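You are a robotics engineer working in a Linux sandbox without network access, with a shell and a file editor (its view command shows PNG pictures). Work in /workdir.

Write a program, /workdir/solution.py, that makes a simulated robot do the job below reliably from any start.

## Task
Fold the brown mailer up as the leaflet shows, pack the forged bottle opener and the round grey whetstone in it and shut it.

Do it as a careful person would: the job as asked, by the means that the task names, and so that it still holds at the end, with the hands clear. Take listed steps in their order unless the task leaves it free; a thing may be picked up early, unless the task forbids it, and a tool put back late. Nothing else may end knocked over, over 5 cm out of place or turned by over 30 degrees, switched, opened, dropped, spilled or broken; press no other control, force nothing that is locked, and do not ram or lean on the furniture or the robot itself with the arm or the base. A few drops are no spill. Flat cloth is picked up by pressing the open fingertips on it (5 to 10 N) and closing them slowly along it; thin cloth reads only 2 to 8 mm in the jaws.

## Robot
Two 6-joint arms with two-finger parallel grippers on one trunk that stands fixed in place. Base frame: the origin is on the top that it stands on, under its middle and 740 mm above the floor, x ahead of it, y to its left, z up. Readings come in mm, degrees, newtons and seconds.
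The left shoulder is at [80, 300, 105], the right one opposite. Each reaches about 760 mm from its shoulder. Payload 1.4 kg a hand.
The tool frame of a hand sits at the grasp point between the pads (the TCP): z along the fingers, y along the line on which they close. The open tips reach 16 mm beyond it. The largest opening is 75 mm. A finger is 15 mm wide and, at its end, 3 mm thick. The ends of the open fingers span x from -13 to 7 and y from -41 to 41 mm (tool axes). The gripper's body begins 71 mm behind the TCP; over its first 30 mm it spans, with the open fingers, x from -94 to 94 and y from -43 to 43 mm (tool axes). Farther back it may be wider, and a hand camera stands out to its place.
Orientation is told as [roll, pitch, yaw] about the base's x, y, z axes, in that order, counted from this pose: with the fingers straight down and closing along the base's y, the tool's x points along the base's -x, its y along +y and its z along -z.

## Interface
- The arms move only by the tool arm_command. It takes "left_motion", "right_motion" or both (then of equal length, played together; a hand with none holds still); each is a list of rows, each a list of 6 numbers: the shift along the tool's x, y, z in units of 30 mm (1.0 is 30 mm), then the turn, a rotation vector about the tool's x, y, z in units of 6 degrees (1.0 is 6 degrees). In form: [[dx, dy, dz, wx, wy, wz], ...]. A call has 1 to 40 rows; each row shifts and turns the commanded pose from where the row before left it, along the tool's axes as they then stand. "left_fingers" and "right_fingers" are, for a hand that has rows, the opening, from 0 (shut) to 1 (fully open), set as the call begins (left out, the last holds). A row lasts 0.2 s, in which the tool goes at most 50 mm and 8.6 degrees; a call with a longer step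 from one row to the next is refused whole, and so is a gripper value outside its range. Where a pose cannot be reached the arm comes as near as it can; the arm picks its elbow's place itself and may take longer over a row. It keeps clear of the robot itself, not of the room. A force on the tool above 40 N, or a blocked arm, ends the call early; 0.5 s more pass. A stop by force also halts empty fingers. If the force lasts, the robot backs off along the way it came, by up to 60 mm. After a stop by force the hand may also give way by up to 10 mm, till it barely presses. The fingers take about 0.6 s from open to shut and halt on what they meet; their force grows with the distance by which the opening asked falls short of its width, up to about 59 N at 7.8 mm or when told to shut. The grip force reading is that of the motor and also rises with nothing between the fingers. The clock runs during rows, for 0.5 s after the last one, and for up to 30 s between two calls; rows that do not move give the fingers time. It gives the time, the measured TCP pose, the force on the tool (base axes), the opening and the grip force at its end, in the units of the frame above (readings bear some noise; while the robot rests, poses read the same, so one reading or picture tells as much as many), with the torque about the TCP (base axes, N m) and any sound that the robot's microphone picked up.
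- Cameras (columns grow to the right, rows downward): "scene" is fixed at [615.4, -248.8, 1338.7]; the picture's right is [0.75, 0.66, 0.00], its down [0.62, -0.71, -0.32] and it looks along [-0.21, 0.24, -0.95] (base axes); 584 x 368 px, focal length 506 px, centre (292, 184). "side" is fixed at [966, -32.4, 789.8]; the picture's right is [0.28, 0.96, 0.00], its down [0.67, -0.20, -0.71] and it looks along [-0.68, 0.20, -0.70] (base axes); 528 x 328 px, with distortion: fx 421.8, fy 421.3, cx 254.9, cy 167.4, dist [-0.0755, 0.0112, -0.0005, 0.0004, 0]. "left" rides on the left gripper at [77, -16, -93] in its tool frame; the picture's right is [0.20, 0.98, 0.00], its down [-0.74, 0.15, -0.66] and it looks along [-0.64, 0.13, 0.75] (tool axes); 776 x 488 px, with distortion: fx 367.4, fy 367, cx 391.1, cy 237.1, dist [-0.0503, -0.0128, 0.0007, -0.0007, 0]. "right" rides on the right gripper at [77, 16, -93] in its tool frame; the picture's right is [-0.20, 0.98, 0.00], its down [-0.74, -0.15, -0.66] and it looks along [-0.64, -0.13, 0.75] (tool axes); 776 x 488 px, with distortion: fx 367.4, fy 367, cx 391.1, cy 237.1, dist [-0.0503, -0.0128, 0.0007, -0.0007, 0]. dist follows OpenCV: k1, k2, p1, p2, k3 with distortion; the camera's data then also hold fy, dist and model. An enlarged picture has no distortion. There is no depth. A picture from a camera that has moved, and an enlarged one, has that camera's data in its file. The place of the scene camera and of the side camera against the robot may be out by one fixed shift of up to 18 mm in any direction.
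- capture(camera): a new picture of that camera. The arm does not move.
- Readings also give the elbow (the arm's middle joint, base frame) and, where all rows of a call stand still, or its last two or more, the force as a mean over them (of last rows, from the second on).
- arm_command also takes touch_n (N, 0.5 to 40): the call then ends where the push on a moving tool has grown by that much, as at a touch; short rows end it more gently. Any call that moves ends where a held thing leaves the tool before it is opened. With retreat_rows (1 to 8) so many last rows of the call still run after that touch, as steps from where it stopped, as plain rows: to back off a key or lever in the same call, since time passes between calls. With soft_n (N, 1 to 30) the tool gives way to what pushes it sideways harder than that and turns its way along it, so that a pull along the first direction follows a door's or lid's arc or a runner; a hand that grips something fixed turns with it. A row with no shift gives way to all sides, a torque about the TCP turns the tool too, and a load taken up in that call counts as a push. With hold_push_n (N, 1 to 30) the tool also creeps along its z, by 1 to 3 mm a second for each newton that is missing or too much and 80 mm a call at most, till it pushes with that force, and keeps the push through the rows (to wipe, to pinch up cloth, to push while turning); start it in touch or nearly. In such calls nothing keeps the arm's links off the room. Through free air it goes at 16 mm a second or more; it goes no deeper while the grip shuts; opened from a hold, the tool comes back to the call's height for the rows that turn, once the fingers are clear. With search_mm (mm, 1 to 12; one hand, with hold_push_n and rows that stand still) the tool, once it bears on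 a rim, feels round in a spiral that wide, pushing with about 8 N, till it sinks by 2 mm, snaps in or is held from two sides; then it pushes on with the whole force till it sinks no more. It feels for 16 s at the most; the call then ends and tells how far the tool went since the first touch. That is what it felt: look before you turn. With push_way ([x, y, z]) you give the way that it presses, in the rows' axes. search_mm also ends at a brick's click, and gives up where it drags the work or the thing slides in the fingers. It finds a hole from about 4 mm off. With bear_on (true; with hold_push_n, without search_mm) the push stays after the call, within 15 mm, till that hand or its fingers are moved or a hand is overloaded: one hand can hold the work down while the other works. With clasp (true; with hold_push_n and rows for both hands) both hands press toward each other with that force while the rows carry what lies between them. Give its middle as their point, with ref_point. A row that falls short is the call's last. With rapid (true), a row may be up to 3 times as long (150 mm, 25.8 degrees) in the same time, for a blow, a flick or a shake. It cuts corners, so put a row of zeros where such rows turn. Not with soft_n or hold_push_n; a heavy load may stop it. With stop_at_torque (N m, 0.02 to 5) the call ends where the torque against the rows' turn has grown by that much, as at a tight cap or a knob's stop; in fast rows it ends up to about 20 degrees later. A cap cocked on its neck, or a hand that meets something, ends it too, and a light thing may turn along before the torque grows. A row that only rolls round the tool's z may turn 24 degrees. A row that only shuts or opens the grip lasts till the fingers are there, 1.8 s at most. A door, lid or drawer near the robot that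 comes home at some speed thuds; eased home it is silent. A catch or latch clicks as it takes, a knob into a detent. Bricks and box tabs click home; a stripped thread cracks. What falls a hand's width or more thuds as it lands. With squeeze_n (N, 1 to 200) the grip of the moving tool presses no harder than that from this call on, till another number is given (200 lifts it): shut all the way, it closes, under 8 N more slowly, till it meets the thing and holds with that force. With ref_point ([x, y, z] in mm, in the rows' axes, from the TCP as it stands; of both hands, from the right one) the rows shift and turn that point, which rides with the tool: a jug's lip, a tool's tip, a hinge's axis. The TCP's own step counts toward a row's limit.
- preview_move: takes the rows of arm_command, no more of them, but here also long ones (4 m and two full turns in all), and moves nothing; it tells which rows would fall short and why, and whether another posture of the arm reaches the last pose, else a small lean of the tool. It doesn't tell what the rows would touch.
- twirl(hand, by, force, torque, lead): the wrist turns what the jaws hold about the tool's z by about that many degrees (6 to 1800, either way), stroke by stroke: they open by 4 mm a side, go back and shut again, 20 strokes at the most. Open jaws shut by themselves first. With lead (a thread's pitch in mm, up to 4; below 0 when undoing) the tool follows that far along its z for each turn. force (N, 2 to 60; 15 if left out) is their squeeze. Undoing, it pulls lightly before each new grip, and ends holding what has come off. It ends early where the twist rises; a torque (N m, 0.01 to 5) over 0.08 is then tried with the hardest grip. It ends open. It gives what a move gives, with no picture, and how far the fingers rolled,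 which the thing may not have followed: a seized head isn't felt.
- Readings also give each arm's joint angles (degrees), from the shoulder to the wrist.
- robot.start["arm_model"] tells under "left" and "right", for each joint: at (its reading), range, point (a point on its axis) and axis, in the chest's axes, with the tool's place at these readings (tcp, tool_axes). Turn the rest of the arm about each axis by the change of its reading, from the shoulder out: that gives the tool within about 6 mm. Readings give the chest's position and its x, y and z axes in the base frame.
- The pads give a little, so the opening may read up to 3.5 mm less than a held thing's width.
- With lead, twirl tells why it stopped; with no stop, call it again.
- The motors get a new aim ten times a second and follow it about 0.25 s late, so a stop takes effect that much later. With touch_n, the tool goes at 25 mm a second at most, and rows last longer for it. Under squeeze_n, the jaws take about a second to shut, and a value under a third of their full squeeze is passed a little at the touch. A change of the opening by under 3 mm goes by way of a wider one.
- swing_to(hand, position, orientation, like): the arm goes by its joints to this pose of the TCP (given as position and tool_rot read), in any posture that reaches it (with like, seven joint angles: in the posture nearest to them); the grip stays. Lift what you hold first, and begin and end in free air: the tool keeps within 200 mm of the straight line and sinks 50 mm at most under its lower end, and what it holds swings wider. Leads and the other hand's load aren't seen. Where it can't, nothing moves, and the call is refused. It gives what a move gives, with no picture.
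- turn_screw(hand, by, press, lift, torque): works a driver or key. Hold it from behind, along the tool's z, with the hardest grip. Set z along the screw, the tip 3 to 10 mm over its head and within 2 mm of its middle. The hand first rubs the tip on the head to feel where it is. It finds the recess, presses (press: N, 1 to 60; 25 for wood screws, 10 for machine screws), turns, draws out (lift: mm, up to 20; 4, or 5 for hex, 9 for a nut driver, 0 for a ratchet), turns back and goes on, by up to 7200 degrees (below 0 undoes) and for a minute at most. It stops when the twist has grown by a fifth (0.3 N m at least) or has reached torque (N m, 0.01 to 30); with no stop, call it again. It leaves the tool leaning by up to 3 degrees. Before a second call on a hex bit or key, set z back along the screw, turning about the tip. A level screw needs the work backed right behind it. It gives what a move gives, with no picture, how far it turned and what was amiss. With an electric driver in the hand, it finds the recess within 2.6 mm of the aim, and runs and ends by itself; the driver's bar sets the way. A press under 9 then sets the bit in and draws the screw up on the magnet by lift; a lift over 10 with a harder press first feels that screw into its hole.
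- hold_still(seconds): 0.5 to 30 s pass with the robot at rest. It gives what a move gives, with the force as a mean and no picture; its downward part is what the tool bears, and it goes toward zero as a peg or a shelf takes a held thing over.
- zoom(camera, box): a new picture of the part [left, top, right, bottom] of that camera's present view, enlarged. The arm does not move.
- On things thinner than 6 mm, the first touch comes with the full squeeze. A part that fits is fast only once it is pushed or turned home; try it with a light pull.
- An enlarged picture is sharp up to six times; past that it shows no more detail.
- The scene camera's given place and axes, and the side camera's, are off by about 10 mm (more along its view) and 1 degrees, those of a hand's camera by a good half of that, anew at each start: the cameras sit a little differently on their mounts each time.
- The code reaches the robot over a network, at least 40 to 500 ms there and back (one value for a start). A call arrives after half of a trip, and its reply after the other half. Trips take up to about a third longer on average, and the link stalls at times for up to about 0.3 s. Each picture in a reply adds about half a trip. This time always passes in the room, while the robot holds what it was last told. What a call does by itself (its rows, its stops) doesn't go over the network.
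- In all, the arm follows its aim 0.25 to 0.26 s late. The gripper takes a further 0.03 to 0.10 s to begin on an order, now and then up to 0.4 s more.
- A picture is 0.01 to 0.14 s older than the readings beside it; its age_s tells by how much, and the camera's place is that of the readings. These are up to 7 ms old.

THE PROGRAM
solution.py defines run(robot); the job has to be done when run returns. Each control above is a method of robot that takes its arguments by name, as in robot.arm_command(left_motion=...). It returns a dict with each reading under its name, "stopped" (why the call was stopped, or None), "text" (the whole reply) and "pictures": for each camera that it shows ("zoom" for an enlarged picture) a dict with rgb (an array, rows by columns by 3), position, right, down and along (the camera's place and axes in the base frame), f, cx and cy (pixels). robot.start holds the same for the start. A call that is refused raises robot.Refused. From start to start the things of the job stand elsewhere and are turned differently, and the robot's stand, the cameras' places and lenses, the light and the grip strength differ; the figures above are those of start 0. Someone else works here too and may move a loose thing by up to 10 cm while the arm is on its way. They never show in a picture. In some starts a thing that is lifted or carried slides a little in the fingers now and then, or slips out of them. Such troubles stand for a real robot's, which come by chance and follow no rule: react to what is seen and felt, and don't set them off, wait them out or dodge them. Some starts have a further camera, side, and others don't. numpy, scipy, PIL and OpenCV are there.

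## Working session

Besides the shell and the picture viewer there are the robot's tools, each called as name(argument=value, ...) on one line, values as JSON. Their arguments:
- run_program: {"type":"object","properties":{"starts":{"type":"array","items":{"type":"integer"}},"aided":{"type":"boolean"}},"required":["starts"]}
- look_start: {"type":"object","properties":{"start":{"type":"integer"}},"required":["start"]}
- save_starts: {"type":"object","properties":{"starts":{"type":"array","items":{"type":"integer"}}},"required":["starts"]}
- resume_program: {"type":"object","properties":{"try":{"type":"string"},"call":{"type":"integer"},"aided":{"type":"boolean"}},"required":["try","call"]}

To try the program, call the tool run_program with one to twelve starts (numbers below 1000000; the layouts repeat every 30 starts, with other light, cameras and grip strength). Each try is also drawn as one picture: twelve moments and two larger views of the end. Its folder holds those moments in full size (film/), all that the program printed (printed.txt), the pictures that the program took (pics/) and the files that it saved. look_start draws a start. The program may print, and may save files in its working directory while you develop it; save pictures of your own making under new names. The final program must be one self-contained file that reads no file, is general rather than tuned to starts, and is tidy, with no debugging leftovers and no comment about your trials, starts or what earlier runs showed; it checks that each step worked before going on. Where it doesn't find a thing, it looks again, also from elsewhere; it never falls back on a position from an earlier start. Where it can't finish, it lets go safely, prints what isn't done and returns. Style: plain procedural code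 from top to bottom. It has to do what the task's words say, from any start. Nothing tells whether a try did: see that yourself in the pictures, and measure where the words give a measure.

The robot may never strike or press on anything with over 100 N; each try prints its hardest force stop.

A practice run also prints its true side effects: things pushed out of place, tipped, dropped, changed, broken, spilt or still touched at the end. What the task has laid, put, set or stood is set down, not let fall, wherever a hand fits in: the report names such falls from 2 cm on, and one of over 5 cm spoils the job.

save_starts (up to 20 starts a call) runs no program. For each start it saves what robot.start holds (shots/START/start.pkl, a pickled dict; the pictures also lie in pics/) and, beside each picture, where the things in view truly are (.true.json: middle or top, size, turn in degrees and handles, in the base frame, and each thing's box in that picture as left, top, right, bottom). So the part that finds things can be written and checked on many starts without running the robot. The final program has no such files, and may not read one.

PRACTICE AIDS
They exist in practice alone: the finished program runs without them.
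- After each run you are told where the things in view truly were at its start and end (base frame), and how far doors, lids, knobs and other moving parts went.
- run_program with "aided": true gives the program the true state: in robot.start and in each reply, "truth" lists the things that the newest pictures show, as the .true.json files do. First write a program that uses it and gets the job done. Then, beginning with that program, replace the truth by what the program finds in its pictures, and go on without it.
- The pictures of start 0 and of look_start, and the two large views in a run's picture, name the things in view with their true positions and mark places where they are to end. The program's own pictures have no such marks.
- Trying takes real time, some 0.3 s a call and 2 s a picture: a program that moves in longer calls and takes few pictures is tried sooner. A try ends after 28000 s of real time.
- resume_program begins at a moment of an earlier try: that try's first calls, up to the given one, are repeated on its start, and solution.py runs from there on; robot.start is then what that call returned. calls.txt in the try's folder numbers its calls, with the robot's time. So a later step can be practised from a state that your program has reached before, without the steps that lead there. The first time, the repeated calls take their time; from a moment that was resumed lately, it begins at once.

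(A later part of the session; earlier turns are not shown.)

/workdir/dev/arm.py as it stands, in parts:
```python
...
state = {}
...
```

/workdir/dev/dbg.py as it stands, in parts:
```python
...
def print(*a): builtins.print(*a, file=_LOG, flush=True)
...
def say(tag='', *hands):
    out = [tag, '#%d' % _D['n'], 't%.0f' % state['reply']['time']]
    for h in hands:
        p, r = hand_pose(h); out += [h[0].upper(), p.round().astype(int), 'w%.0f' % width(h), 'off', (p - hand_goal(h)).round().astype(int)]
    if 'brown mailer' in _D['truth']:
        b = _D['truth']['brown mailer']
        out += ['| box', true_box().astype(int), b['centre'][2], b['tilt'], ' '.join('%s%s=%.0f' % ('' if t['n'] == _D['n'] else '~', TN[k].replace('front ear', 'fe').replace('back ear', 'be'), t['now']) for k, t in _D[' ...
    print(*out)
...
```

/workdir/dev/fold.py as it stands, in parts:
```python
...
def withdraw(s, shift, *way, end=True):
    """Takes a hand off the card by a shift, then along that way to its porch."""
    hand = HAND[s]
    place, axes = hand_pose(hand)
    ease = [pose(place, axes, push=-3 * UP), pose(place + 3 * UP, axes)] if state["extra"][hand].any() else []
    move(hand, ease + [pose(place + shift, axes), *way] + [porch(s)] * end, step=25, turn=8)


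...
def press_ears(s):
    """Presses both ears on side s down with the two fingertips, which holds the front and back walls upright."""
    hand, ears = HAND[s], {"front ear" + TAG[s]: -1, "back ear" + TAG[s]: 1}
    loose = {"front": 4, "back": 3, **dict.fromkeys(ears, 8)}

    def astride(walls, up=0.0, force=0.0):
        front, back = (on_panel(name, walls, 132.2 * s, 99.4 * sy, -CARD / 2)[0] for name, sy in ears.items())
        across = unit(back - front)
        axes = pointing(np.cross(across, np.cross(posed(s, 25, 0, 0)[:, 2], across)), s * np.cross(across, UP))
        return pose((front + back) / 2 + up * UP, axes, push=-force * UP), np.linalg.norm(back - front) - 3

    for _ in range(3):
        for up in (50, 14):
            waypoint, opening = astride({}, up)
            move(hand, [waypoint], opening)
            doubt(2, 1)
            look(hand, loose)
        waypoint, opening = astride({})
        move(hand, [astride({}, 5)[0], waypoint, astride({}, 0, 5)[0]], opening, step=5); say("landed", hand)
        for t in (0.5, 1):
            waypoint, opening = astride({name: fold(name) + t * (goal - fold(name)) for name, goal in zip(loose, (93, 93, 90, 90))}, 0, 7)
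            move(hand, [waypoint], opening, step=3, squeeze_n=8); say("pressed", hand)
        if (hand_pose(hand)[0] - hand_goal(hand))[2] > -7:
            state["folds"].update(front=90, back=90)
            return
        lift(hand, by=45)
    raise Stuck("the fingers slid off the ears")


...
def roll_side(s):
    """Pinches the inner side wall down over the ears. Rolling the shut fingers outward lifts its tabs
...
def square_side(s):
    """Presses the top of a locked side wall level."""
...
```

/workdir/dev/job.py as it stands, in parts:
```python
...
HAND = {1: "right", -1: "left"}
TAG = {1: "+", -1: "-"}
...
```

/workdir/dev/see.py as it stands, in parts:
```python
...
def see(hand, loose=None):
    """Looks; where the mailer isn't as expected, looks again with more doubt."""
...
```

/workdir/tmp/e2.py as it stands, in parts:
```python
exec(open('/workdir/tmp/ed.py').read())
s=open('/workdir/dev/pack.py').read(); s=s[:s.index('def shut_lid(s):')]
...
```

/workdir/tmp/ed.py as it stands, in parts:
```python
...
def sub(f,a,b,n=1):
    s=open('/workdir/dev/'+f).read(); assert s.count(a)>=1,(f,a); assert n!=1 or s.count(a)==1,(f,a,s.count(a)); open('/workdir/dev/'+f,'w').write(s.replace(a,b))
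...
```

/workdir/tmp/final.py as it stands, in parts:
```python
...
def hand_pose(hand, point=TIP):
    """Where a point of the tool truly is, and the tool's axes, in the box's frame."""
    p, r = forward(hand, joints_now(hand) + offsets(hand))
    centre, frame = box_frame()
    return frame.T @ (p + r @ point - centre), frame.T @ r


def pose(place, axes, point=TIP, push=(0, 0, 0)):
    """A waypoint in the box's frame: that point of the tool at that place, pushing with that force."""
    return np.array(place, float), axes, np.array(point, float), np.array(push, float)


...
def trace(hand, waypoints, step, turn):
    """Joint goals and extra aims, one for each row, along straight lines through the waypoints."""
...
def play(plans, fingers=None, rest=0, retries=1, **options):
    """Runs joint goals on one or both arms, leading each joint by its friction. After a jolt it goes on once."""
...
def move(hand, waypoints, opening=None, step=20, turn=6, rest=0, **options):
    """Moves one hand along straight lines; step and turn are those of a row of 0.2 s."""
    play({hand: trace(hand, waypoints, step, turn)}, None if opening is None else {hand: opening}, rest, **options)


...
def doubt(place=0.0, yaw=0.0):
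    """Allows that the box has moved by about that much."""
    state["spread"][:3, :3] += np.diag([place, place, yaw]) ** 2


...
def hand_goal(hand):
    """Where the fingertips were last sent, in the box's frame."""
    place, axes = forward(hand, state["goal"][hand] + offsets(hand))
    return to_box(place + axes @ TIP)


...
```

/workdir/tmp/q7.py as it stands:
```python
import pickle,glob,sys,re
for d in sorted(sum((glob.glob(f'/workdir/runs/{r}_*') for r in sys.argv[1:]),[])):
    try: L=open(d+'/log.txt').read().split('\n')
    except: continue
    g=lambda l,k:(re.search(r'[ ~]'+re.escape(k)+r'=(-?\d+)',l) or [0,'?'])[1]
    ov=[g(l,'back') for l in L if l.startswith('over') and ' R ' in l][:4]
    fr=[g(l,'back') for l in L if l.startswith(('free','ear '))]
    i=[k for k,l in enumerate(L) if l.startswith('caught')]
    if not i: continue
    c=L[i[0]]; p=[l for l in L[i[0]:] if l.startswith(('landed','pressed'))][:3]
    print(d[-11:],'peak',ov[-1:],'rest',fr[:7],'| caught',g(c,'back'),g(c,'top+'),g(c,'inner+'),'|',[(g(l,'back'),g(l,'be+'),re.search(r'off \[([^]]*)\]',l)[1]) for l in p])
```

```bash
cd /workdir; cat dev/pack.py dev/fit.py; cat dev/build.py dev/e30.py dev/e34.py dev/e35.py dev/e36.py
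```

```text
def beside(s):
    """Where the hand on side s sees the whole open mailer."""
    return pose([185 * s, -15, 150], posed(s, 38, -8, 55))


def steady(s):
    """The hand on side s presses two fingertips on its side wall."""
    hold(s, [94 * s, -24, 65], posed(s, 54, 0, 0), 14, up=45, opening=32)


def crease_tuck(s):
    """Pinches the tuck and bends it forward, then sweeps it on toward the lid with a fingertip."""
    hand = HAND[s]

    def held(folds, away=0.0):
        place, panel = on_panel("tuck", folds, 45 * s, 233, -CARD / 2)
        axes = pointing(panel @ [-s, -1, 0], panel @ [s, -1, 0])
        return pose(place - away * axes[:, 2], axes)

    def behind(angle, off, back, lid, push):
        place, panel = on_panel("tuck", {"lid": lid, "tuck": angle}, 35 * s, 255, off)
        return pose(place, posed(s, 37, back, 17), push=push * panel[:, 2])

    steady(-s)
    move(hand, [pose([170 * s, -10, 170], posed(s, 45, -15, 20)), pose([125 * s, 5, 215], posed(s, 48, -15, 10))], 34, step=25, turn=8)
    doubt(2, 1)
    see(hand, {"back": 3, "lid": 3, "tuck": 3}); say("over", hand)
    move(hand, [held({}, 62), held({})], step=12); say("astride", hand); shot("astride", (500, -200, 300), (0, 0, 120))
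    grip(hand, 0, 25)
    state["folds"]["back"] = 91
    move(hand, [held({"lid": 6, "tuck": a}) for a in np.linspace(fold("tuck"), 80, 6)], turn=5, rest=12); say("bent", hand); shot("bent", (500, -200, 300), (0, 0, 120))
    move(hand, [held({"lid": 3, "tuck": a}) for a in (60, 42)])
    grip(hand, 24)
    move(hand, [held({"lid": 3, "tuck": 42}, 65)], step=15)
    state["folds"].update(tuck=42, lid=0, back=88)
    move(hand, [behind(40, 45, 0, 3, 0)], 0)
    look(hand, {"back": 3, "lid": 4, "tuck": 8}); say("above", hand); shot("above", (500, -200, 300), (0, 0, 120))
    state["folds"]["back"] = 91
    for row in ((40, 14, 0, 3, 0), (40, 3, 0, 3, 0.5), (55, 3, -2, 12, 1.5), (70, 3, -5, 17, 2.5), (85, 3, -11, 16, 3), (100, 3, -18, 12, 3.5), (115, 3, -22, 6, 3.5), (128, 3, -25, 0, 3.5)):
        move(hand, [behind(*row)], step=8); say("swept %d" % row[0], hand)
    call("hold_still", seconds=5); say("dwelt", hand); shot("dwelt", (500, -200, 300), (0, 0, 120))
    place, axes = hand_pose(hand)
    move(hand, [pose(place - 60 * axes[:, 2], axes), pose([125 * s, -10, 205], posed(s, 45, -10, 20))], step=12)
    state["folds"].update(tuck=68, back=90); say("off", hand)
    withdraw(-s, [-20 * s, 0, 25], beside(-s), end=False)
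    doubt(3, 1.5)
    confirm(HAND[-s], "tuck", 58, {"back": 3, "lid": 4}); say("tuck", hand)


def crease_wings():
    """Each hand pinches a wing of the lid. In turn, one holds the lid while the other bends its wing past square."""
    def held(s, angle, away=0.0, up=3.0):
        name = "wing" + TAG[s]
        place, panel = on_panel(name, {name: angle}, 120 * s, 173, -CARD / 2)
        axes = pointing(panel @ [-0.65 * s, -1, 0], panel @ X * s)
        return pose(place - away * axes[:, 2] + up * UP, axes)

    both({HAND[s]: [pose([190 * s, -5, 150], posed(s, 32, -8, 50))] for s in HAND}, step=25, turn=8, fingers=dict.fromkeys(SIDE, 40))
    doubt(3, 1.5)
    for s in HAND:
        see(HAND[s], {"back": 3, "lid": 4, "wing" + TAG[s]: 4})
    rest = {s: fold("wing" + TAG[s]) for s in HAND}
    both({HAND[s]: [held(s, rest[s], 55), held(s, rest[s], up=0)] for s in HAND}, step=14); say("astride", *SIDE); shot("astride", (500, -200, 300), (0, 0, 120))
    both(dict.fromkeys(SIDE, []), fingers=dict.fromkeys(SIDE, 0), rest=2, squeeze_n=30); say("gripped", *SIDE)
    both({HAND[s]: [held(s, rest[s])] for s in HAND})
    for s in HAND:
        move(HAND[s], [held(s, a) for a in np.linspace(rest[s], 104, 8)], turn=6, rest=15); say("bent", *SIDE); shot("bent", (500, -200, 300), (0, 0, 120))
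        move(HAND[s], [held(s, a) for a in (90, 70, 50, 40)])
    both({HAND[s]: [held(s, 50)] for s in HAND}, fingers=dict.fromkeys(SIDE, 26), rest=2, squeeze_n=200)
    both({HAND[s]: [held(s, 50, 50), pose([180 * s, -15, 150], posed(s, 38, -8, 55))] for s in HAND}, step=18)
    state["folds"].update({"wing+": 46, "wing-": 46})
    doubt(3, 1.5)
    for s in HAND:
        confirm(HAND[s], "wing" + TAG[s], 28, {"back": 3, "lid": 4})
    say("wings")


def fold_wing(s):
    """Sweeps a creased wing nearly flat onto the lid, so that it stays square to it."""
    hand, name = HAND[s], "wing" + TAG[s]
    stance = [(55, 2, 48, 125, 6), (52, -16, 38, 125, 5), (45, -38, 18, 125, -1), (42, -48, 10, 125, -4), (42, -55, 5, 125, -6)]

    def behind(angle, off=3.0, push=0.0, shift=(0, 0, 0)):
        *lean, at, lid = [np.interp(angle, (40, 80, 120, 145, 165), values) for values in zip(*stance)]
        place, panel = on_panel(name, {name: angle, "lid": lid}, s * at, 170, off)
        return pose(place + np.array(shift) * [s, 1, 1], posed(s, *lean), push=push * panel[:, 2])

    grasp_wall(-s, 88)
    move(HAND[-s], [on_wall(-s, press=12)])
    move(hand, [beside(s)], 0, step=25, turn=8)
    see(hand, {"back": 2, "lid": 4, name: 4}); say("beside", hand)
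    first = min(fold(name) - 10, 55)
    move(hand, [behind(first, 12, 0, (30, 0, 8)), behind(first, 12)], step=15); say("behind", hand)
    for a in (first, 65, 80, 100, 120, 135, 150, 162):
        move(hand, [behind(a, 3, 1 + a / 160)], step=10)
    call("hold_still", seconds=8); say("dwelt", hand)
    move(hand, [behind(a, 4) for a in (150, 125, 100)] + [behind(80, 10), behind(75, 14, 0, (30, -5, 0))], step=14)
    move(hand, [beside(s)], step=25, turn=8)
    state["folds"][name] = 90
    confirm(hand, name, 75, {"lid": 6}); say("wing", hand)
    let_go_wall(-s)
    move(HAND[-s], [beside(-s)], step=25, turn=8)


def astride(s, lid, tuck, force=0.0, up=0.0):
    """The hand on side s with one fingertip on the lid and one on the tuck, close to their crease."""
    folds = {"lid": lid, "tuck": tuck}
    rear, front = on_panel("lid", folds, 0, 201.3)[0], on_panel("tuck", folds, 0, 227.3)[0]
    lean = np.clip(np.degrees(np.arctan2(*(rear - front)[:0:-1])), -8, 20)
    axes, opening = spin(X, lean) @ posed(s, 28, 0, 0), np.linalg.norm(rear - front)
    return pose(front + up * UP, axes, TIP - Y * np.sign(axes[1, 1]) * opening / 2, -force * UP)


def on_lid(s, angle, lean, opening, force=2.2, up=0.0, pinch=0.0):
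    """The hand on side s with its rear fingertip on the lid."""
    axes, place = spin(X, lean) @ posed(s, 30, 0, 0), on_panel("lid", {"lid": angle}, 0, 181.3)[0]
    return pose(place + up * UP, axes, TIP + Y * np.sign(axes[1, 1]) * opening / 2, pinch * Y - force * UP)


def tuck_in(s):
    """Presses the lid down by its crease and pinches the tuck in behind the front wall, while the other hand backs the tray."""
    hand, helper = HAND[s], HAND[-s]

    def backing(force=0.0, off=0.0):
        return pose([5 * s, 59 + off, 42], posed(-s, 50, 8, 12), push=-force * Y)

    lid, tuck = fold("lid"), fold("tuck"); say("over", hand)
    move(hand, [astride(s, lid, tuck, 0, up) for up in (25, 6)], step=12); shot("astride", (500, -200, 300), (0, 0, 100))
    state["folds"]["back"] = 90
    for angle in np.linspace(lid, 50, 6):
        move(hand, [astride(s, angle, tuck + 8, 2.5)], step=6)
    way = [pose([-190 * s, 70, 110], posed(-s, 45, 0, 25)), pose([-90 * s, 85, 60], backing()[1]), backing(0, 14)]; say("half", hand)
    move(helper, way, 0, step=25, turn=8)
    move(helper, [backing()], step=5); say("backed", helper)
    move(hand, [on_lid(s, 50, -6, 72, up=8)], 72, rest=1)
    move(hand, [on_lid(s, 50, -6, 72)], step=5); say("wide", hand); shot("wide", (500, -200, 300), (0, 0, 100))
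    for t in (0.3, 0.5, 0.7, 0.85, 1):
        ways = {hand: [on_lid(s, 50, 26 * t - 6, 72 - 42 * t, pinch=1.5 * t)], helper: [backing(1.5 * t)]}
        both(ways, fingers={hand: 72 - 42 * t}, rest=1, squeeze_n=15); say("pinch", hand)
    for angle, lean, force in ((58, 20, 2.8), (65, 20, 3.4), (71, 18, 4), (76, 13, 4)):
        move(hand, [on_lid(s, angle, lean, 30, force, pinch=1.5)], step=5); say("lid %d" % angle, hand)
    for angle, lean, opening, pinch in ((77, 10, 37, 1), (78, 7, 44, 0.5), (79, 6, 52, 0), (80, 6, 61, 0), (80, 8, 70, 0)):
        ways = {hand: [on_lid(s, angle, lean, opening, 4, pinch=pinch)], helper: [backing(pinch)]}
        both(ways, fingers={hand: opening}, rest=1); say("opened", hand)
    move(helper, way[::-1] + [beside(-s)], step=25, turn=8)


def shut_lid(s):
    """Brings the tuck in behind the front wall, pushes the lid home and sees from both sides that it stays shut."""
    hand = HAND[s]
    both({hand: [pose([90 * s, 10, 205], posed(s, 36, -5, 0))], HAND[-s]: [beside(-s)]}, step=25, turn=8, fingers={hand: 22})
    doubt(3, 1.5)
    see(HAND[-s], {"back": 3, "lid": 4, "tuck": 6})
    if fold("lid") < 68:
        see(hand, {"back": 3, "lid": 4, "tuck": 6})
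        tuck_in(s)
    else:
        move(hand, [on_lid(s, fold("lid"), 12, 70, 0, up) for up in (40, 6)], 70, step=12)
    for angle, force in ((85, 4), (90, 4), (90, 8)):
        move(hand, [on_lid(s, angle, 12, 70, force)], step=5); say("lid %d %d" % (angle, force), hand)
    state["folds"].update(lid=90, tuck=90)
    call("hold_still", seconds=10); shot("shut", (500, -200, 300), (0, 0, 100))
    withdraw(s, [10 * s, 0, 60], beside(s))
    move(HAND[-s], [porch(-s)], step=25, turn=8)
    call("hold_still", seconds=10)
    doubt(4, 2)
    angles = [fold("lid") for watcher in SIDE if look(watcher, {"lid": UNSURE}, share=0.55)]; say("free", hand)
    if min(angles, default=0) < 85:
        raise Stuck("the lid does not look shut")


EDGES = edge_samples(4.0)
# A fold with this spread is sought at all angles from flat to square.
UNSURE = 40
WIDE = (40, 24, 12, 6, 4, 3)


def hidden(eye, points, own, turns, shifts):
    """Which points (box frame) lie behind some panel other than their own."""
    out = np.zeros(len(points), bool)
    for i, name in enumerate(NAMES):
        e, p = (eye - shifts[i]) @ turns[i], (points - shifts[i]) @ turns[i]
        for level in (0.4, CARD - 0.4):
            t = (level - e[2]) / np.where(np.abs(p[:, 2] - e[2]) < 1e-6, 1e-6, p[:, 2] - e[2])
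            hit = e[:2] + t[:, None] * (p[:, :2] - e[:2])
            out |= (own != i) & (t > 0) & (t < 1) & inside(name, hit, 0.3) & (np.abs(p[:, 2] - level) > 2)
    return out


def outlines(eye, folds):
    """The edges that show from a place: panel, point and outward normal in the flat cut, and kind
    (0 a rim, 1 a flat crease, 2 a bent one)."""
    panel, xy, normal, beyond = EDGES
    turns, shifts = panel_frames(folds)
    eyes = np.einsum("nji,nj->ni", turns, eye - shifts)
    inner = eyes[:, 2] > CARD / 2
    bend = np.array([folds.get(name, 0.0) for name in NAMES])[np.maximum(panel, beyond)] * (beyond >= 0)
    mitre = CARD / 2 * np.tan(np.radians(np.minimum(bend, 100)) / 2) * np.where(inner[panel], -1, 1)
    near = np.c_[xy + normal * mitre[:, None], CARD * inner[panel]]
    alike = inner[panel] == inner[beyond]
    kind = np.where((beyond >= 0) & alike, 1 + (np.abs(bend) > 20), 0)
    keep = (beyond < 0) | alike | ~inner[panel]
    sight = eyes[panel] - near
    thick = (beyond < 0) & (np.sum(sight[:, :2] * normal, 1) > 0.3 * np.linalg.norm(sight, axis=1))
    far = near * [1, 1, -1] + [0, 0, CARD]
    panel, flat, normal, kind = (np.concatenate([a[keep], b[thick]]) for a, b in ((panel, panel), (near, far), (normal, normal), (kind, kind)))
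    shown = ~hidden(eye, np.einsum("nij,nj->ni", turns[panel], flat) + shifts[panel], panel, turns, shifts)
    return panel[shown], flat[shown], normal[shown], kind[shown]


def fit_edges(pic, colour, block, folds, keys, about, spread, x, reaches):
    """Draws the model onto the nearest edges; x holds the camera's turn and shift and the changes of the named folds."""
    height, width = colour.shape[:2]

    def guess(x):
        turn = Rotation.from_rotvec(np.radians(x[:3])).as_matrix()
        return moved(pic, turn, x[3:6], about), {**folds, **{k: folds.get(k, 0) + d for k, d in zip(keys, x[6:])}}

    def place(x, flat, index):
        cam, f = guess(x)
        turns, shifts = panel_frames(f)
        return project(cam, np.einsum("nij,nj->ni", turns[index], flat) + shifts[index])

    brown = None
    for reach in reaches:
        cam, f = guess(x)
        panel, flat, normal, kind = outlines(cam["position"], f)
        uv, depth = place(x, flat, panel)
        along = place(x, flat + np.c_[-normal[:, 1], normal[:, 0], 0 * depth], panel)[0] - uv
        inward = place(x, flat - np.c_[normal, 0 * depth], panel)[0] - uv
        across = np.stack([along[:, 1], -along[:, 0]], 1) / (np.linalg.norm(along, axis=1)[:, None] + 1e-9)
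        across *= -np.sign(np.sum(across * inward, 1))[:, None]
        scale = -np.sum(across * inward, 1)
        ok = (depth > 30) & (uv[:, 0] > 3) & (uv[:, 0] < width - 4) & (uv[:, 1] > 3) & (uv[:, 1] < height - 4)
        ok &= (scale > 0.05 * pic["f"] / np.maximum(depth, 1)) & (sample(block, np.clip(uv, -9, 2000)[None])[0] == 0)
        if ok.sum() < 12:
            return None
        index, flat, uv, across, scale, kind = panel[ok], flat[ok], uv[ok], across[ok], scale[ok], kind[ok, None]
        steps = np.arange(-reach - 8, reach + 8.1, 1.0)
        line = sample(colour, uv[:, None] + across[:, None] * steps[None, :, None])
        if brown is None or reach < 20:
            within = sample(colour, (uv - across * np.minimum(8 * scale, 25)[:, None])[None])[0]
            warm = within[within[:, 1] > 0.02]
            if len(warm) < 8:
                return None
            warm = warm[warm[:, 1] + warm[:, 2] >= np.percentile(warm[:, 1] + warm[:, 2], 40)]
            brown = np.median(warm, 0)
        like = np.clip(1.3 - np.hypot((line[..., 1] - brown[1]) / 0.16, (line[..., 2] - brown[2]) / 0.22), 0, 1)
        like *= np.clip((line[..., 0] - brown[0] + 1.3) / 0.4, 0, 1)
        n = 2 * reach + 1

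        def mean(a, lo, hi):
            return np.mean([a[:, 8 + k:8 + k + n] for k in range(lo, hi + 1)], 0)

        wide = 7 if reach > 15 else 3
        card_in, card_out = mean(like, -wide, -1), mean(like, 1, wide)
        jump = mean(line, 1, 1) - mean(line, -1, -1)
        sharp = np.sqrt(jump[..., 0] ** 2 + 2 * jump[..., 1] ** 2 + 2 * jump[..., 2] ** 2)
        valley = np.minimum(mean(line[..., 0], -8, -5), mean(line[..., 0], 5, 8)) - mean(line[..., 0], -1, 1)
        rim = np.clip(card_in - card_out, 0, 1) if reach > 15 else np.minimum(sharp * 4, 1 + sharp / 4) * card_in
        crease = np.where(kind == 2, np.minimum(sharp * 6, 1 + sharp / 4), np.clip(valley * 12, 0, 2)) * card_in * card_out
        score, offsets = np.where(kind == 0, rim, crease), steps[8:8 + n]
        best = np.argmax(score * np.exp(-0.5 * (offsets / reach) ** 2), 1)
        rows = np.arange(len(best))
        a, b, c = (score[rows, np.clip(best + k, 0, n - 1)] for k in (-1, 0, 1))
        found = offsets[best] + np.clip(0.5 * (a - c) / np.minimum(a - 2 * b + c, -1e-6), -0.5, 0.5)
        weight = np.clip((b - 0.2) / 0.5, 0, 1) * (best > 0) * (best < n - 1) * np.where(kind[:, 0] == 0, 1.0, 0.25)
        target = uv + across * found[:, None]
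        for tight in (0.6, 0.35, 0.25):
            now = place(x, flat, index)[0]
            miss = np.sum((target - now) * across, 1)
            slope = np.stack([np.sum((place(x + 0.05 * e, flat, index)[0] - now) * across, 1) / 0.05 for e in np.eye(len(x))], 1)
            noise = max(tight * reach, 1.0)
            w = weight / (1 + (miss / noise) ** 2) ** 2 / (2.5 * noise) ** 2
            info = slope.T @ (slope * w[:, None]) + np.diag(1 / spread ** 2)
            x = x + np.linalg.solve(info, slope.T @ (w * miss) - x / spread ** 2)
    cam, f = guess(x)
    good = (np.abs(miss) < 1.5) & (weight > 0.1)
    return {"camera": cam, "folds": f, "change": x, "cover": np.linalg.inv(info), "sd": np.sqrt(np.diag(np.linalg.inv(info))), "good": int(good.sum()),
            "merit": good.sum() - 0.3 * (~good).sum() - 2 * np.sum((x / spread) ** 2), "share": good.mean(), "marks": (now, good)}


def fit_view(pic, folds, loose, turn_sd, shift_sd, about, reaches, block):
    """Fits a camera (given in the box's frame) and the loose folds {name: spread} to a picture, from several first guesses."""
    colour = tint(cv2.GaussianBlur(pic["rgb"], (0, 0), 0.8))
    spread = np.concatenate([np.broadcast_to(turn_sd, 3), np.broadcast_to(shift_sd, 3), list(loose.values())])
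    fits, steps = [], np.diag(spread)

    def attempt(x, reaches):
        fit = fit_edges(pic, colour, block, folds, list(loose), about, spread, x, reaches)
        fits.extend([fit] if fit else [])
        return max(fits, key=lambda fit: fit["merit"], default=None)

    best = attempt(0 * spread, reaches)
    if best is None or best["share"] < 0.8:
        for step in (steps[3], -steps[3], steps[4], -steps[4]):
            best = attempt(step, reaches)
    for i in range(6, len(spread) if best else 0):
        if spread[i] >= UNSURE:
            for angle in np.arange(0, 100, 12) - folds.get(list(loose)[i - 6], 0):
                best = attempt(np.where(steps[i], angle, best["change"]), (12, 6, 4, 3))
        elif best["share"] < 0.8:
            for step in (steps[i], -steps[i]):
                best = attempt(best["change"] + step, (12, 6, 4, 3))
    return best
"""build.py EXPERIMENT [RUN:CALL|RUN:MARK ...]: assembles a development solution.py"""
import sys,base64,zlib,os,pickle,glob,re
parts=['model','fit','arm','see']+[p for p in('find','job','fold','carry','pack','main') if os.path.exists(f'/workdir/dev/{p}.py')]+['dbg',sys.argv[1]]
s=''.join(open(f'/workdir/dev/{p}.py').read() for p in parts); B=[]
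for a in sys.argv[2:]:
    r,c=a.split(':')
    for d in sorted(glob.glob(f'/workdir/runs/{int(r):03d}_*' if r.isdigit() else '/workdir/runs/'+r)):
        m=[c] if c.isdigit() else re.findall(r'MARK %s (\d+)'%c,open(d+'/log.txt').read())
        if not m: continue
        L=[l for l in pickle.load(open(d+'/log.pkl','rb')) if l[0]<=int(m[-1])]; T={}
        for l in L:
            for t in l[2].get('truth') or []: T[t['name'].replace('brown mailer ','')]=dict(t,n=l[0])
        R=L[-1][3]['reply']; print(os.path.basename(d),'call',L[-1][0],L[-1][1])
        B.append((list(map(float,[*R['left_elbow'],*R['right_elbow'],*R['left_position'],*R['right_position']])),base64.b64encode(zlib.compress(pickle.dumps((L[-1][0],L[-1][3],T)))).decode()))
s+='\nBLOB=%r\n'%B
s+='''
def run(robot):
    try:
        if BLOB:
            R=robot.start; k=np.r_[R['left_elbow'],R['right_elbow'],R['left_position'],R['right_position']] if 'left_elbow' in R else 0
            restore(robot,min(BLOB,key=lambda b:np.abs(np.array(b[0])-k).sum())[1])
        else: begin(robot); _note(robot.start)
        trial()
    except Exception:
        import traceback; print(traceback.format_exc()[-700:])
    dump()
'''
open('/workdir/solution.py','w').write(s)
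FROM,TO=None,99
def trial():
    for i in range(state.get('step',0) if FROM is None else FROM,min(TO,len(STEPS))):
        ok=attempt(*STEPS[i][1:])
        if not ok: print('Not done:',STEPS[i][0]); return
        state['step']=i+1; say('DONE '+STEPS[i][0]); print('    ',things_true(),state['things']); mark('s%d'%(i+1))
FROM,TO=16,99
def trial():
    for i in range(state.get('step',0) if FROM is None else FROM,min(TO,len(STEPS))):
        ok=attempt(*STEPS[i][1:])
        if not ok: print('Not done:',STEPS[i][0]); return
        state['step']=i+1; say('DONE '+STEPS[i][0]); print('    ',things_true(),state['things']); mark('s%d'%(i+1))
FROM,TO=None,10
def trial():
    for i in range(state.get('step',0) if FROM is None else FROM,min(TO,len(STEPS))):
        ok=attempt(*STEPS[i][1:])
        if not ok: print('Not done:',STEPS[i][0]); return
        state['step']=i+1; say('DONE '+STEPS[i][0]); print('    ',things_true(),state['things']); mark('s%d'%(i+1))
def trial():
    n=_D['n']; s=1
    def rest():
        roll_side(s); square_side(s); withdraw(s, [15 * s, -10, 40]); withdraw(-s, [-10 * s, 0, 40]); doubt(5, 2); see(HAND[s], {"front": 6, "back": 6}); say("side")
    try:
        if n==211: rest(); return
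        if n<200:
            kept = state["belief"][:3].copy(); press_ears(-s); state["belief"][:3] = kept; rest(); return
    except Stuck as t: print('Trouble',t)
    with suppress(Stuck): let_go()
    spring_back()
    try: find_again(STEPS[8][3])
    except Stuck as t: print('Trouble',t)
    print(attempt(*STEPS[8][1:]))
```

```bash
cd /workdir; ls runs | tail -12; cat dev/rng.sh; dev/rng.sh 068_start94 196 240 230; python3 tmp/q7.py 065 068
```

```text
066_start82
067_start69
068_start101
068_start104
068_start107
068_start112
068_start115
068_start119
068_start94
068_start96
068_start97
068_start99
#!/bin/bash
# rng.sh RUNDIR FROM TO [WIDTH] [names of folds to drop]
awk -v a=$2 -v b=$3 '{ if (match($0,/#[0-9]+/)) n=substr($0,RSTART+1,RLENGTH-1)+0; else if ($1=="look") n=$3+0; else if ($1=="REMARK") n=$2+0; if (n>=a && n<=b) print }' /workdir/runs/$1/log.txt | grep -vE "^MARK|stops so far: [0-9], the hardest at [0-9]+ N'\]|^    [a-zA-Z ]|^Traceback" | sed -E "s/ chg \[[^]]*\]//; s/ dq \[[^]]*\]//; s/ ~[a-z]+[-+]?=[-0-9]+//g; s/ (${5:-zz})[-+]?=[-0-9]+//g; s/ [a-z]+[-+]?=-?[0-2]( |$)/ /g; s/ [a-z]+[-+]?=-?[0-2]( |$)/ /g; s/ t[0-9]+ / /; s/np.float..//g; s/ 2.0 0//; s/ +/ /g; s/\[ /[/g; s/ box / /; s/good //" | cut -c1-${4:-130}
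 look left 197 551 0.59 [228.7 0.7 -89.3] front=74(1) front ear-=-1(1)
swept #198 L [-74 -37 30] w0 off [-3 -2 1] | [235 6 -88] fe-=142 front=70 fe+=80 back=72 be+=81
 look left 200 575 0.64 [228.7 0.7 -89.3] front=72(1) front ear-=81(1)
ear #200 L [-157 -40 51] w0 off [-2 -1 -1] | [235 6 -88] fe-=80 front=70 fe+=80 back=72 be+=81
 look left 202 647 0.84 [228.2 0.1 -89.1] back=71(1) back ear-=0(1)
swept #203 L [-72 41 31] w0 off [-1 4 0] | [235 6 -88] fe-=80 front=70 fe+=80 be-=143 back=70 be+=81
 look left 205 503 0.82 [228.4 0.3 -89.3] back=71(1) back ear-=81(0)
ear #205 L [-156 39 54] w0 off [-1 1 0] | [235 6 -88] fe-=80 front=70 fe+=80 be-=80 back=70 be+=81
DONE turn the left ears in #207 | [235 6 -88] fe-=80 fe+=80 be-=80 be+=81
 look left 209 709 0.76 [228.3 0.6 -89.9] front=71(0)
holding #211 L [-42 -63 28] w2 off [-4 0 -4] | [235 6 -88] fe-=80 front=71 fe+=80 be-=80 back=70 be+=81
 look right 214 701 0.78 [251.8 33.1 -88.4] back=70(0)
shifted #214 R [246 1 77] w24 off [1 0 -2] L [-44 -60 30] w2 off [-4 -2 -3] | [255 39 -88] 3.0 1 fe-=80 front=76 fe+=80 be-=80 back=70
tipped #215 L [-58 -59 53] w2 off [-3 1 0] | [259 58 -82] 23.0 10 fe-=80 front=72 outer-=5 fe+=80 be-=80 back=70
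lowered #217 R [155 -4 19] w24 off [1 1 0] L [-44 -56 27] w2 off [-6 4 -5] | [268 41 -83] fe-=80 front=75 inner+=7 top+=7 fe+=80 outer+=40 be-=80 back=69 be+=81
raised #218 R [126 -6 44] w24 off [2 -2 -1] | [267 41 -83] fe-=80 front=75 fe+=84 outer+=73 be-=80 back=69 be+=82
over #220 R [88 -1 54] w60 off [3 1 3] L [-45 -47 28] w2 off [-7 4 -5] | [267 41 -83] fe-=80 front=90 inner+=19 top+=71 fe+=90 outer+=90 be-=80 back=69 be+=103
caught #221 R [83 -2 53] w48 off [0 1 2] L [-45 -47 28] w2 off [-7 4 -5] | [267 41 -83] fe-=80 front=90 inner+=27 top+=70 fe+=90 outer+=90 be-=80 back=69 be+=102
 look left 227 470 0.62 [255.9 32.5 -88.1] front=82(1) back=70(0) front ear-=80(1) back ear-=81(1)
 look left 229 404 0.61 [256.8 33.6 -88.2] front=82(1) back=70(0) front ear-=80(1) back ear-=82(1)
landed #230 L [-103 5 54] w53 off [-2 0 -1] | [267 42 -84] fe-=79 front=82 inner+=27 top+=70 fe+=90 outer+=90 be-=80 be+=102
pressed #231 L [-101 10 54] w38 off [-3 8 3] | [266 42 -84] fe-=79 front=82 inner+=27 top+=69 fe+=91 outer+=90 be-=82 be+=102
pressed #232 L [-92 12 52] w23 off [4 12 5] | [266 41 -84] fe-=79 front=82 inner+=27 top+=69 fe+=92 outer+=91 be-=106 back=70 be+=103
pinch #233 R [77 1 54] w42 off [-9 5 8] | [266 40 -83] fe-=76 front=81 inner+=34 top+=67 fe+=91 outer+=90 be-=90 be+=102
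pinch #234 R [86 1 48] w34 off [-2 6 4] | [265 43 -83] fe-=77 front=80 inner+=66 top+=58 fe+=89 outer+=89 be-=92 be+=94
pinch #235 R [90 0 46] w30 off [0 5 3] | [265 43 -83] fe-=76 front=80 inner+=86 top+=52 fe+=90 outer+=90 be-=92 be+=94
pinch #236 R [93 -4 45] w26 off [1 1 2] | [263 45 -84] fe-=77 front=79 inner+=100 top+=48 fe+=90 outer+=90 be-=93 be+=93
shut #237 R [91 -4 52] w21 off [-3 1 5] | [262 47 -84] 5.0 2 fe-=80 front=79 inner+=110 top+=43 fe+=90 outer+=90 be-=96 be+=91
roll #238 R [91 -4 52] w19 off [-3 0 5] | [262 47 -84] 4.0 1 fe-=80 front=79 inner+=112 top+=40 fe+=89 outer+=89 be-=96 be+=89
roll #239 R [91 -5 51] w17 off [-3 -1 4] | [262 48 -84] 3.0 1 fe-=80 front=79 inner+=113 top+=38 fe+=89 outer+=89 be-=96 be+=89
roll #240 R [92 -5 50] w16 off [-3 0 3] | [262 48 -84] fe-=80 front=79 inner+=113 top+=38 fe+=89 outer+=89 be-=96 be+=89
065_start62 peak ['138'] rest ['71', '71', '72', '72', '72', '70', '91'] | caught 71 70 23 | [('71', '101', '-6 -1 -3'), ('71', '95', '-9 -2 -3'), ('71', '89', '-9 -2 -2')]
065_start69 peak ['138'] rest ['70', '70', '70', '71', '71', '70'] | caught 70 66 38 | [('69', '98', '-2  1  0'), ('69', '99', '1 9 4'), ('69', '99', ' -6  -1 -11')]
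065_start75 peak ['138'] rest ['71', '71', '71', '74', '74', '74', '91'] | caught 73 67 27 | [('73', '100', '0 0 1'), ('73', '89', ' 0 -4  0'), ('73', '90', '-1 -2  1')]
065_start77 peak ['138'] rest ['71', '71', '71', '72', '72', '71', '91'] | caught 72 67 33 | [('72', '98', '-2  2  2'), ('72', '89', '-3 -2  1'), ('72', '89', '-5 -1  2')]
065_start79 peak ['138'] rest ['71', '71', '71', '74', '74', '73', '91'] | caught 73 69 28 | [('73', '99', '-1  0  0'), ('73', '89', '-3 -5 -2'), ('73', '89', '-4 -3 -1')]
065_start80 peak ['138'] rest ['71', '71', '71', '74', '74', '74', '91'] | caught 74 68 26 | [('74', '99', '3 0 4'), ('74', '90', ' 3 -3  3'), ('74', '90', ' 4 -1  4')]
065_start81 peak ['138'] rest ['71', '71', '71', '72', '72', '71', '91'] | caught 71 69 27 | [('72', '100', '-3 -3 -1'), ('72', '92', '-3 -4  0'), ('72', '89', '-7 -3  0')]
065_start82 peak ['138'] rest ['71', '71', '71', '69', '69', '72', '91'] | caught 72 70 24 | [('72', '100', '-1 -2 -1'), ('72', '89', '-5 -4 -2'), ('72', '89', '-4 -3 -1')]
065_start83 peak ['138'] rest ['71', '71', '71', '70', '70', '72', '91'] | caught 72 71 25 | [('73', '95', '-3 -4 -3'), ('73', '89', '-4 -5 -3'), ('73', '89', '-2 -4 -2')]
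065_start86 peak ['138'] rest ['71', '71', '71', '72', '72', '71', '91'] | caught 71 68 29 | [('71', '99', '-5  1 -2'), ('71', '89', '-7 -1 -2'), ('71', '89', '-9 -1 -1')]
065_start87 peak ['138'] rest ['71', '71', '71', '73', '73', '72', '91'] | caught 72 67 35 | [('72', '99', '-2 -2 -2'), ('72', '94', '-3 -3 -1'), ('72', '90', '-5 -2  0')]
065_start88 peak ['138'] rest ['70', '70', '70', '72', '72', '74', '91'] | caught 73 68 27 | [('73', '99', '-1 -1  1'), ('73', '89', '-3 -4  0'), ('73', '90', '-5 -3  0')]
68_start101 peak ['138'] rest ['71', '71', '71', '73', '73', '73', '91'] | caught 74 69 24 | [('74', '100', '-5 -3 -4'), ('74', '90', '-5 -5 -4'), ('74', '90', '-4 -3 -3')]
68_start104 peak ['138'] rest ['71', '71', '71', '71', '71', '75', '91'] | caught 75 72 21 | [('75', '92', '-4 -5 -3'), ('75', '89', '-5 -6 -3'), ('75', '89', '-6 -4 -2')]
68_start107 peak ['138'] rest ['71', '71', '71', '73', '73', '72', '91'] | caught 71 66 38 | [('71', '96', '0 0 1'), ('71', '89', '-1 -2  1'), ('71', '89', '-1 -1  2')]
68_start112 peak ['138'] rest ['70', '70', '71', '70', '70', '71', '91'] | caught 71 69 27 | [('71', '100', '-3  0 -3'), ('71', '98', '-4  0 -2'), ('71', '89', '-3  1 -1')]
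68_start119 peak ['139'] rest ['72', '72', '72', '73', '73', '72', '91'] | caught 72 69 26 | [('72', '100', '-3  0  0'), ('72', '90', '-4 -1  0'), ('72', '89', '-4 -1  1')]
068_start94 peak ['138'] rest ['70', '70', '70', '72', '72', '70'] | caught 69 70 27 | [('69', '102', '-2  0 -1'), ('69', '102', '-3  8  3'), ('70', '103', ' 4 12  5')]
068_start97 peak ['36'] rest ['35', '71', '71', '71', '72', '72', '73'] | caught 73 70 23 | [('73', '99', '-1 -1  0'), ('73', '89', '-3 -3 -1'), ('73', '89', '-5 -3  1')]
068_start99 peak ['138'] rest ['70', '70', '70', '72', '72', '73', '91'] | caught 73 68 32 | [('73', '96', '-1 -2  1'), ('73', '89', '-3 -3  1'), ('73', '89', '-6 -2  1')]
```

```bash
cd /workdir; cat > tmp/p1.py <<'EOF'
exec(open('/workdir/tmp/ed.py').read())
sub('fold.py','''        for t in (0.5, 1):
            waypoint, opening = astride({name''','''        other = HAND[-s]
        caught = [(state["goal"][other], state["extra"][other])]
        move(other, [pose(hand_goal(other) + [-4 * s, 0, 18], hand_pose(other)[1])], step=6); say("eased", hand, other)
        for t in (0.5, 1):
            waypoint, opening = astride({name''')
EOF
cat tmp/ed.py; grep -n "MARK" runs/068_start94/log.txt | tr '\n' ' '; grep -n "MARK" runs/065_start69/log.txt | tr '\n' ' '; sed -n 218,232p runs/068_start94/calls.txt | cut -c1-100
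```

```text
import re
def sub(f,a,b,n=1):
    s=open('/workdir/dev/'+f).read(); assert s.count(a)>=1,(f,a); assert n!=1 or s.count(a)==1,(f,a,s.count(a)); open('/workdir/dev/'+f,'w').write(s.replace(a,b))
def func(f,name,new):
    s=open('/workdir/dev/'+f).read(); m=re.search(r'^def %s\(.*?(?=^\S|\Z)'%name,s[:],re.S|re.M) if 0 else None
    i=s.index('\ndef %s('%name)+1; m=re.compile(r'^[^\s]',re.M).search(s,i+1); j=m.start() if m else len(s)
    open('/workdir/dev/'+f,'w').write((s[:i]+(new.strip('\n')+'\n\n\n' if new.strip() else '')+s[j:]).rstrip('\n')+'\n')
24:MARK s1 51 27:MARK s2 51 30:MARK s3 51 63:MARK s4 123 75:MARK s5 138 100:MARK s6 177 112:MARK s7 192 124:MARK s8 207 134:MARK over+ 225 140:MARK pressed+ 232 227:MARK over+ 300 238:MARK pressed+ 315 263:MARK over+ 350 269:MARK pressed+ 357 332:MARK over+ 413 338:MARK pressed+ 420 9:MARK s1 16 17:MARK s2 30 20:MARK s3 30 42:MARK s4 75 60:MARK s5 99 66:   REMARK 111 ['stopped in row 1 (left hand): the force on the tool passed its limit at 40 N (the readings are from after the stop); the commanded pose is now the measured one'] 86:MARK s6 139 98:MARK s7 154 110:MARK s8 169 120:MARK over+ 187 126:MARK pressed+ 194 133:   REMARK 198 ['stopped in row 3 (right hand): the held thing left the tool; the commanded pose is now the measured one'] 193:   REMARK 239 ['right hand out of reach, approached as far as the arm can: row 6 (row 6: joint 4 at its end (1 is at the shoulder); short by 13.0 mm and 1.0 degrees)'] 218 429.7 s arm_command
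219 431.0 s arm_command
220 434.0 s arm_command
221 434.9 s arm_command
222 436.3 s arm_command
223 437.5 s arm_command
224 438.7 s arm_command
225 440.4 s arm_command
226 442.1 s arm_command
227 442.2 s capture
228 444.2 s arm_command
229 444.3 s capture
230 446.9 s arm_command
231 448.1 s arm_command
232 449.3 s arm_command
```

```bash
cd /workdir; cat > tmp/p1.py <<'EOF'
exec(open('/workdir/tmp/ed.py').read())
sub('fold.py','''which holds the front and back walls upright."""
    hand, ears = HAND[s], {"front ear" + TAG[s]: -1, "back ear" + TAG[s]: 1}
    loose = {"front": 4, "back": 3, **dict.fromkeys(ears, 8)}
''','''which holds the front and back walls upright.
    Meanwhile the other hand lets its flap up a little, so that the ears on that side get under it."""
    hand, other, ears = HAND[s], HAND[-s], {"front ear" + TAG[s]: -1, "back ear" + TAG[s]: 1}
    loose = {"front": 4, "back": 3, **dict.fromkeys(ears, 8)}
    place, axes = hand_pose(other)
    easing = [(state["goal"][other], state["extra"][other])] + trace(other, [pose(place + [-4 * s, 0, 18], axes)], 6, 6)
''')
sub('fold.py','''        for t in (0.5, 1):
            waypoint, opening = astride({name''','''        play({other: easing}); say("eased", hand, other)
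        for t in (0.5, 1):
            waypoint, opening = astride({name''')
sub('fold.py','''        if (hand_pose(hand)[0] - hand_goal(hand))[2] > -7:
''','''        play({other: easing[::-1]}); say("caught again", hand, other)
        _, behind, above = hand_pose(hand)[0] - hand_goal(hand)
        if behind < 7 and above > -7:
''')
EOF
python3 tmp/p1.py
cat > dev/e36.py <<'EOF'
def trial():
    n=_D['n']; s=1
    def rest():
        roll_side(s); square_side(s); withdraw(s, [15 * s, -10, 40]); withdraw(-s, [-10 * s, 0, 40]); doubt(5, 2); see(HAND[s], {"front": 6, "back": 6}); say("side")
    try:
        kept = state["belief"][:3].copy(); press_ears(-s); state["belief"][:3] = kept; rest(); return
    except Stuck as t: print('Trouble',t)
EOF
python3 dev/build.py e36 068_start94:225 065_start69:187
```

```text
068_start94 call 225 arm_command
065_start69 call 187 arm_command
```

resume_program(try="068_start94", call=225, aided=true)

```text
start 94: the program ran to its end; ended at 487 s after 30 calls; force stops 0; side effects: none; picture: runs/069_start94/film.png
truly, at the start (base frame, mm): brown mailer middle [171.0, -89.0, 2.0], turned 83.0 degrees; forged bottle opener middle [152.0, -447.0, 9.0], turned 9.0 degrees; brown mailer inside top [167.0, -88.0, 3.0], turned 83.0 degrees; round grey whetstone middle [24.0, 115.0, 9.0], turned 121.0 degrees; brown mailer left front ear middle [237.0, -216.0, 2.0], turned to -0.0 degrees (shut 90.0, open 0.0); brown mailer front wall middle [252.0, -99.0, 2.0], turned to -0.0 degrees (shut 90.0, open 0.0); brown mailer left inner wall middle [148.0, -281.0, 2.0], turned to 0.0 degrees (shut 90.0, open 0.0); brown mailer left wall top middle [152.0, -249.0, 2.0], turned to 0.0 degrees (shut 90.0, open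 0.0); brown mailer left outer wall middle [156.0, -216.0, 2.0], turned to -0.0 degrees (shut 90.0, open 0.0); brown mailer right inner wall middle [194.0, 103.0, 2.0], turned to 0.0 degrees (shut 90.0, open 0.0); brown mailer right wall top middle [191.0, 71.0, 2.0], turned to 0.0 degrees (shut 90.0, open 0.0); brown mailer right front ear middle [265.0, 18.0, 2.0], turned to -0.0 degrees (shut 90.0, open 0.0); brown mailer right outer wall middle [187.0, 38.0, 2.0], turned to -0.0 degrees (shut 90.0, open 0.0); brown mailer left back ear middle [77.0, -196.0, 2.0], turned to 0.0 degrees (shut 90.0, open 0.0); brown mailer back wall middle [90.0, -79.0, 2.0], turned to -0.0 degrees (shut 90.0, open 0.0); brown mailer right back ear middle [105.0, 38.0, 2.0], turned to 0.0 degrees (shut 90.0, open 0.0)
truly, at the end (base frame, mm): brown mailer middle [264.0, 42.0, 2.0], turned -86.0 degrees; forged bottle opener middle [152.0, -447.0, 9.0], turned 9.0 degrees; brown mailer inside top [268.0, 43.0, 3.0], turned -86.0 degrees; round grey whetstone middle [9.0, 109.0, 9.0], turned 106.0 degrees; brown mailer left inner wall middle [250.0, 235.0, 4.0], turned to 1.0 degrees (shut 90.0, open 0.0); brown mailer right wall top middle [270.0, -52.0, 60.0], turned to 92.7 degrees (shut 90.0, open 0.0); brown mailer left lid wing middle [308.0, 154.0, 112.0], turned to 0.7 degrees (shut 90.0, open 0.0); brown mailer right lid wing middle [324.0, -62.0, 112.0], turned to 0.3 degrees (shut 90.0, open 0.0); brown mailer left wall top middle [252.0, 203.0, 2.0], turned to 1.1 degrees (shut 90.0, open 0.0); brown mailer right outer wall middle [271.0, -56.0, 31.0], turned to 89.5 degrees (shut 90.0, open 0.0); brown mailer right front ear middle [239.0, -55.0, 31.0], turned to 89.4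 degrees (shut 90.0, open 0.0); brown mailer right inner wall middle [270.0, -49.0, 31.0], turned to 86.6 degrees (shut 90.0, open 0.0); brown mailer left front ear middle [225.0, 139.0, 31.0], turned to 79.7 degrees (shut 90.0, open 0.0); brown mailer left outer wall middle [255.0, 170.0, 2.0], turned to 0.8 degrees (shut 90.0, open 0.0); brown mailer right back ear middle [300.0, -50.0, 30.0], turned to 89.5 degrees (shut 90.0, open 0.0); brown mailer left back ear middle [286.0, 143.0, 30.0], turned to 80.4 degrees (shut 90.0, open 0.0)
truly, parts that move: brown mailer left front ear turns from 90 (shut) to 0 (open) degrees: -0 at the start, -3.1 to 141.9 on the way, 79.7 at the end; brown mailer front wall turns from 90 (shut) to 0 (open) degrees: -0 at the start, -2.3 to 136.1 on the way, 85.6 at the end; brown mailer left inner wall turns from 90 (shut) to 0 (open) degrees: 0 at the start, 0 to 1.1 on the way, 1 at the end; brown mailer left wall top turns from 90 (shut) to 0 (open) degrees: 0 at the start, 0 to 1.3 on the way, 1.1 at the end; brown mailer left outer wall turns from 90 (shut) to 0 (open) degrees: -0 at the start, -0.1 to 5.4 on the way, 0.8 at the end; brown mailer right inner wall turns from 90 (shut) to 0 (open) degrees: 0 at the start, 0 to 119.5 on the way, 86.6 at the end; brown mailer right wall top turns from 90 (shut) to 0 (open) degrees: 0 at the start, 0 to 96.6 on the way, 92.7 at the end; brown mailer right front ear turns from 90 (shut) to 0 (open) degrees: -0 at the start, -3.1 to 142.2 on the way, 89.4 at the end
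```

```bash
cd /workdir; dev/rng.sh 069_start94 225 260 200 | head -14
```

```text
 look left 227 484 0.64 [255.8 33.3 -88.1] front=82(1) back=70(0) front ear-=80(1) back ear-=82(1)
 look left 229 414 0.62 [256.5 33.5 -88.3] front=82(1) back=70(0) front ear-=80(1) back ear-=82(1)
landed #230 L [-103 5 55] w54 off [-2 0 -1] | [267 42 -84] fe-=79 front=82 inner+=27 top+=70 fe+=90 outer+=90 be-=80 be+=102
eased #231 L [-103 5 55] w53 off [-2 -1 -1] R [85 -6 72] w48 off [0 0 0] | [266 42 -84] fe-=79 front=82 inner+=17 top+=53 fe+=89 outer+=88 be-=80 be+=89
pressed #232 L [-103 0 50] w36 off [-5 -3 -1] | [266 42 -84] fe-=81 inner+=17 top+=54 fe+=89 outer+=88 be-=79 be+=89
pressed #233 L [-101 -1 46] w22 off [-6 -1 -1] | [266 42 -84] fe-=86 inner+=17 top+=53 fe+=89 outer+=88 be-=83 be+=89
caught again #234 L [-101 -1 46] w22 off [-6 -1 0] R [83 -6 49] w48 off [1 0 -3] | [266 42 -84] fe-=86 front=84 inner+=22 top+=85 fe+=89 outer+=86 be-=83 be+=89
pinch #235 R [81 -1 50] w45 off [-6 3 3] | [266 42 -84] fe-=86 front=84 inner+=22 top+=87 fe+=89 outer+=86 be-=83 be+=89
pinch #236 R [84 0 47] w35 off [-4 4 3] | [267 42 -84] fe-=86 front=84 inner+=30 top+=92 fe+=89 outer+=87 be-=83 be+=89
pinch #237 R [89 -1 44] w30 off [-1 4 1] | [266 42 -84] fe-=87 front=85 inner+=40 top+=96 fe+=90 outer+=90 be-=83 be+=90
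pinch #238 R [95 -4 43] w26 off [4 2 0] | [266 42 -85] fe-=88 front=86 inner+=54 top+=97 fe+=91 outer+=90 be-=84 be+=90
shut #239 R [94 -3 48] w19 off [-1 0 3] | [265 42 -85] 3.0 1 fe-=90 front=86 inner+=66 top+=94 fe+=90 outer+=90 be-=85 be+=90
roll #240 R [96 -4 48] w10 off [2 -1 3] | [265 43 -85] fe-=90 front=86 inner+=113 top+=67 fe+=90 outer+=90 be-=85 be+=90
roll #241 R [96 -4 48] w8 off [2 0 3] | [265 43 -85] fe-=90 front=86 inner+=120 top+=60 fe+=90 outer+=90 be-=86 be+=90
```

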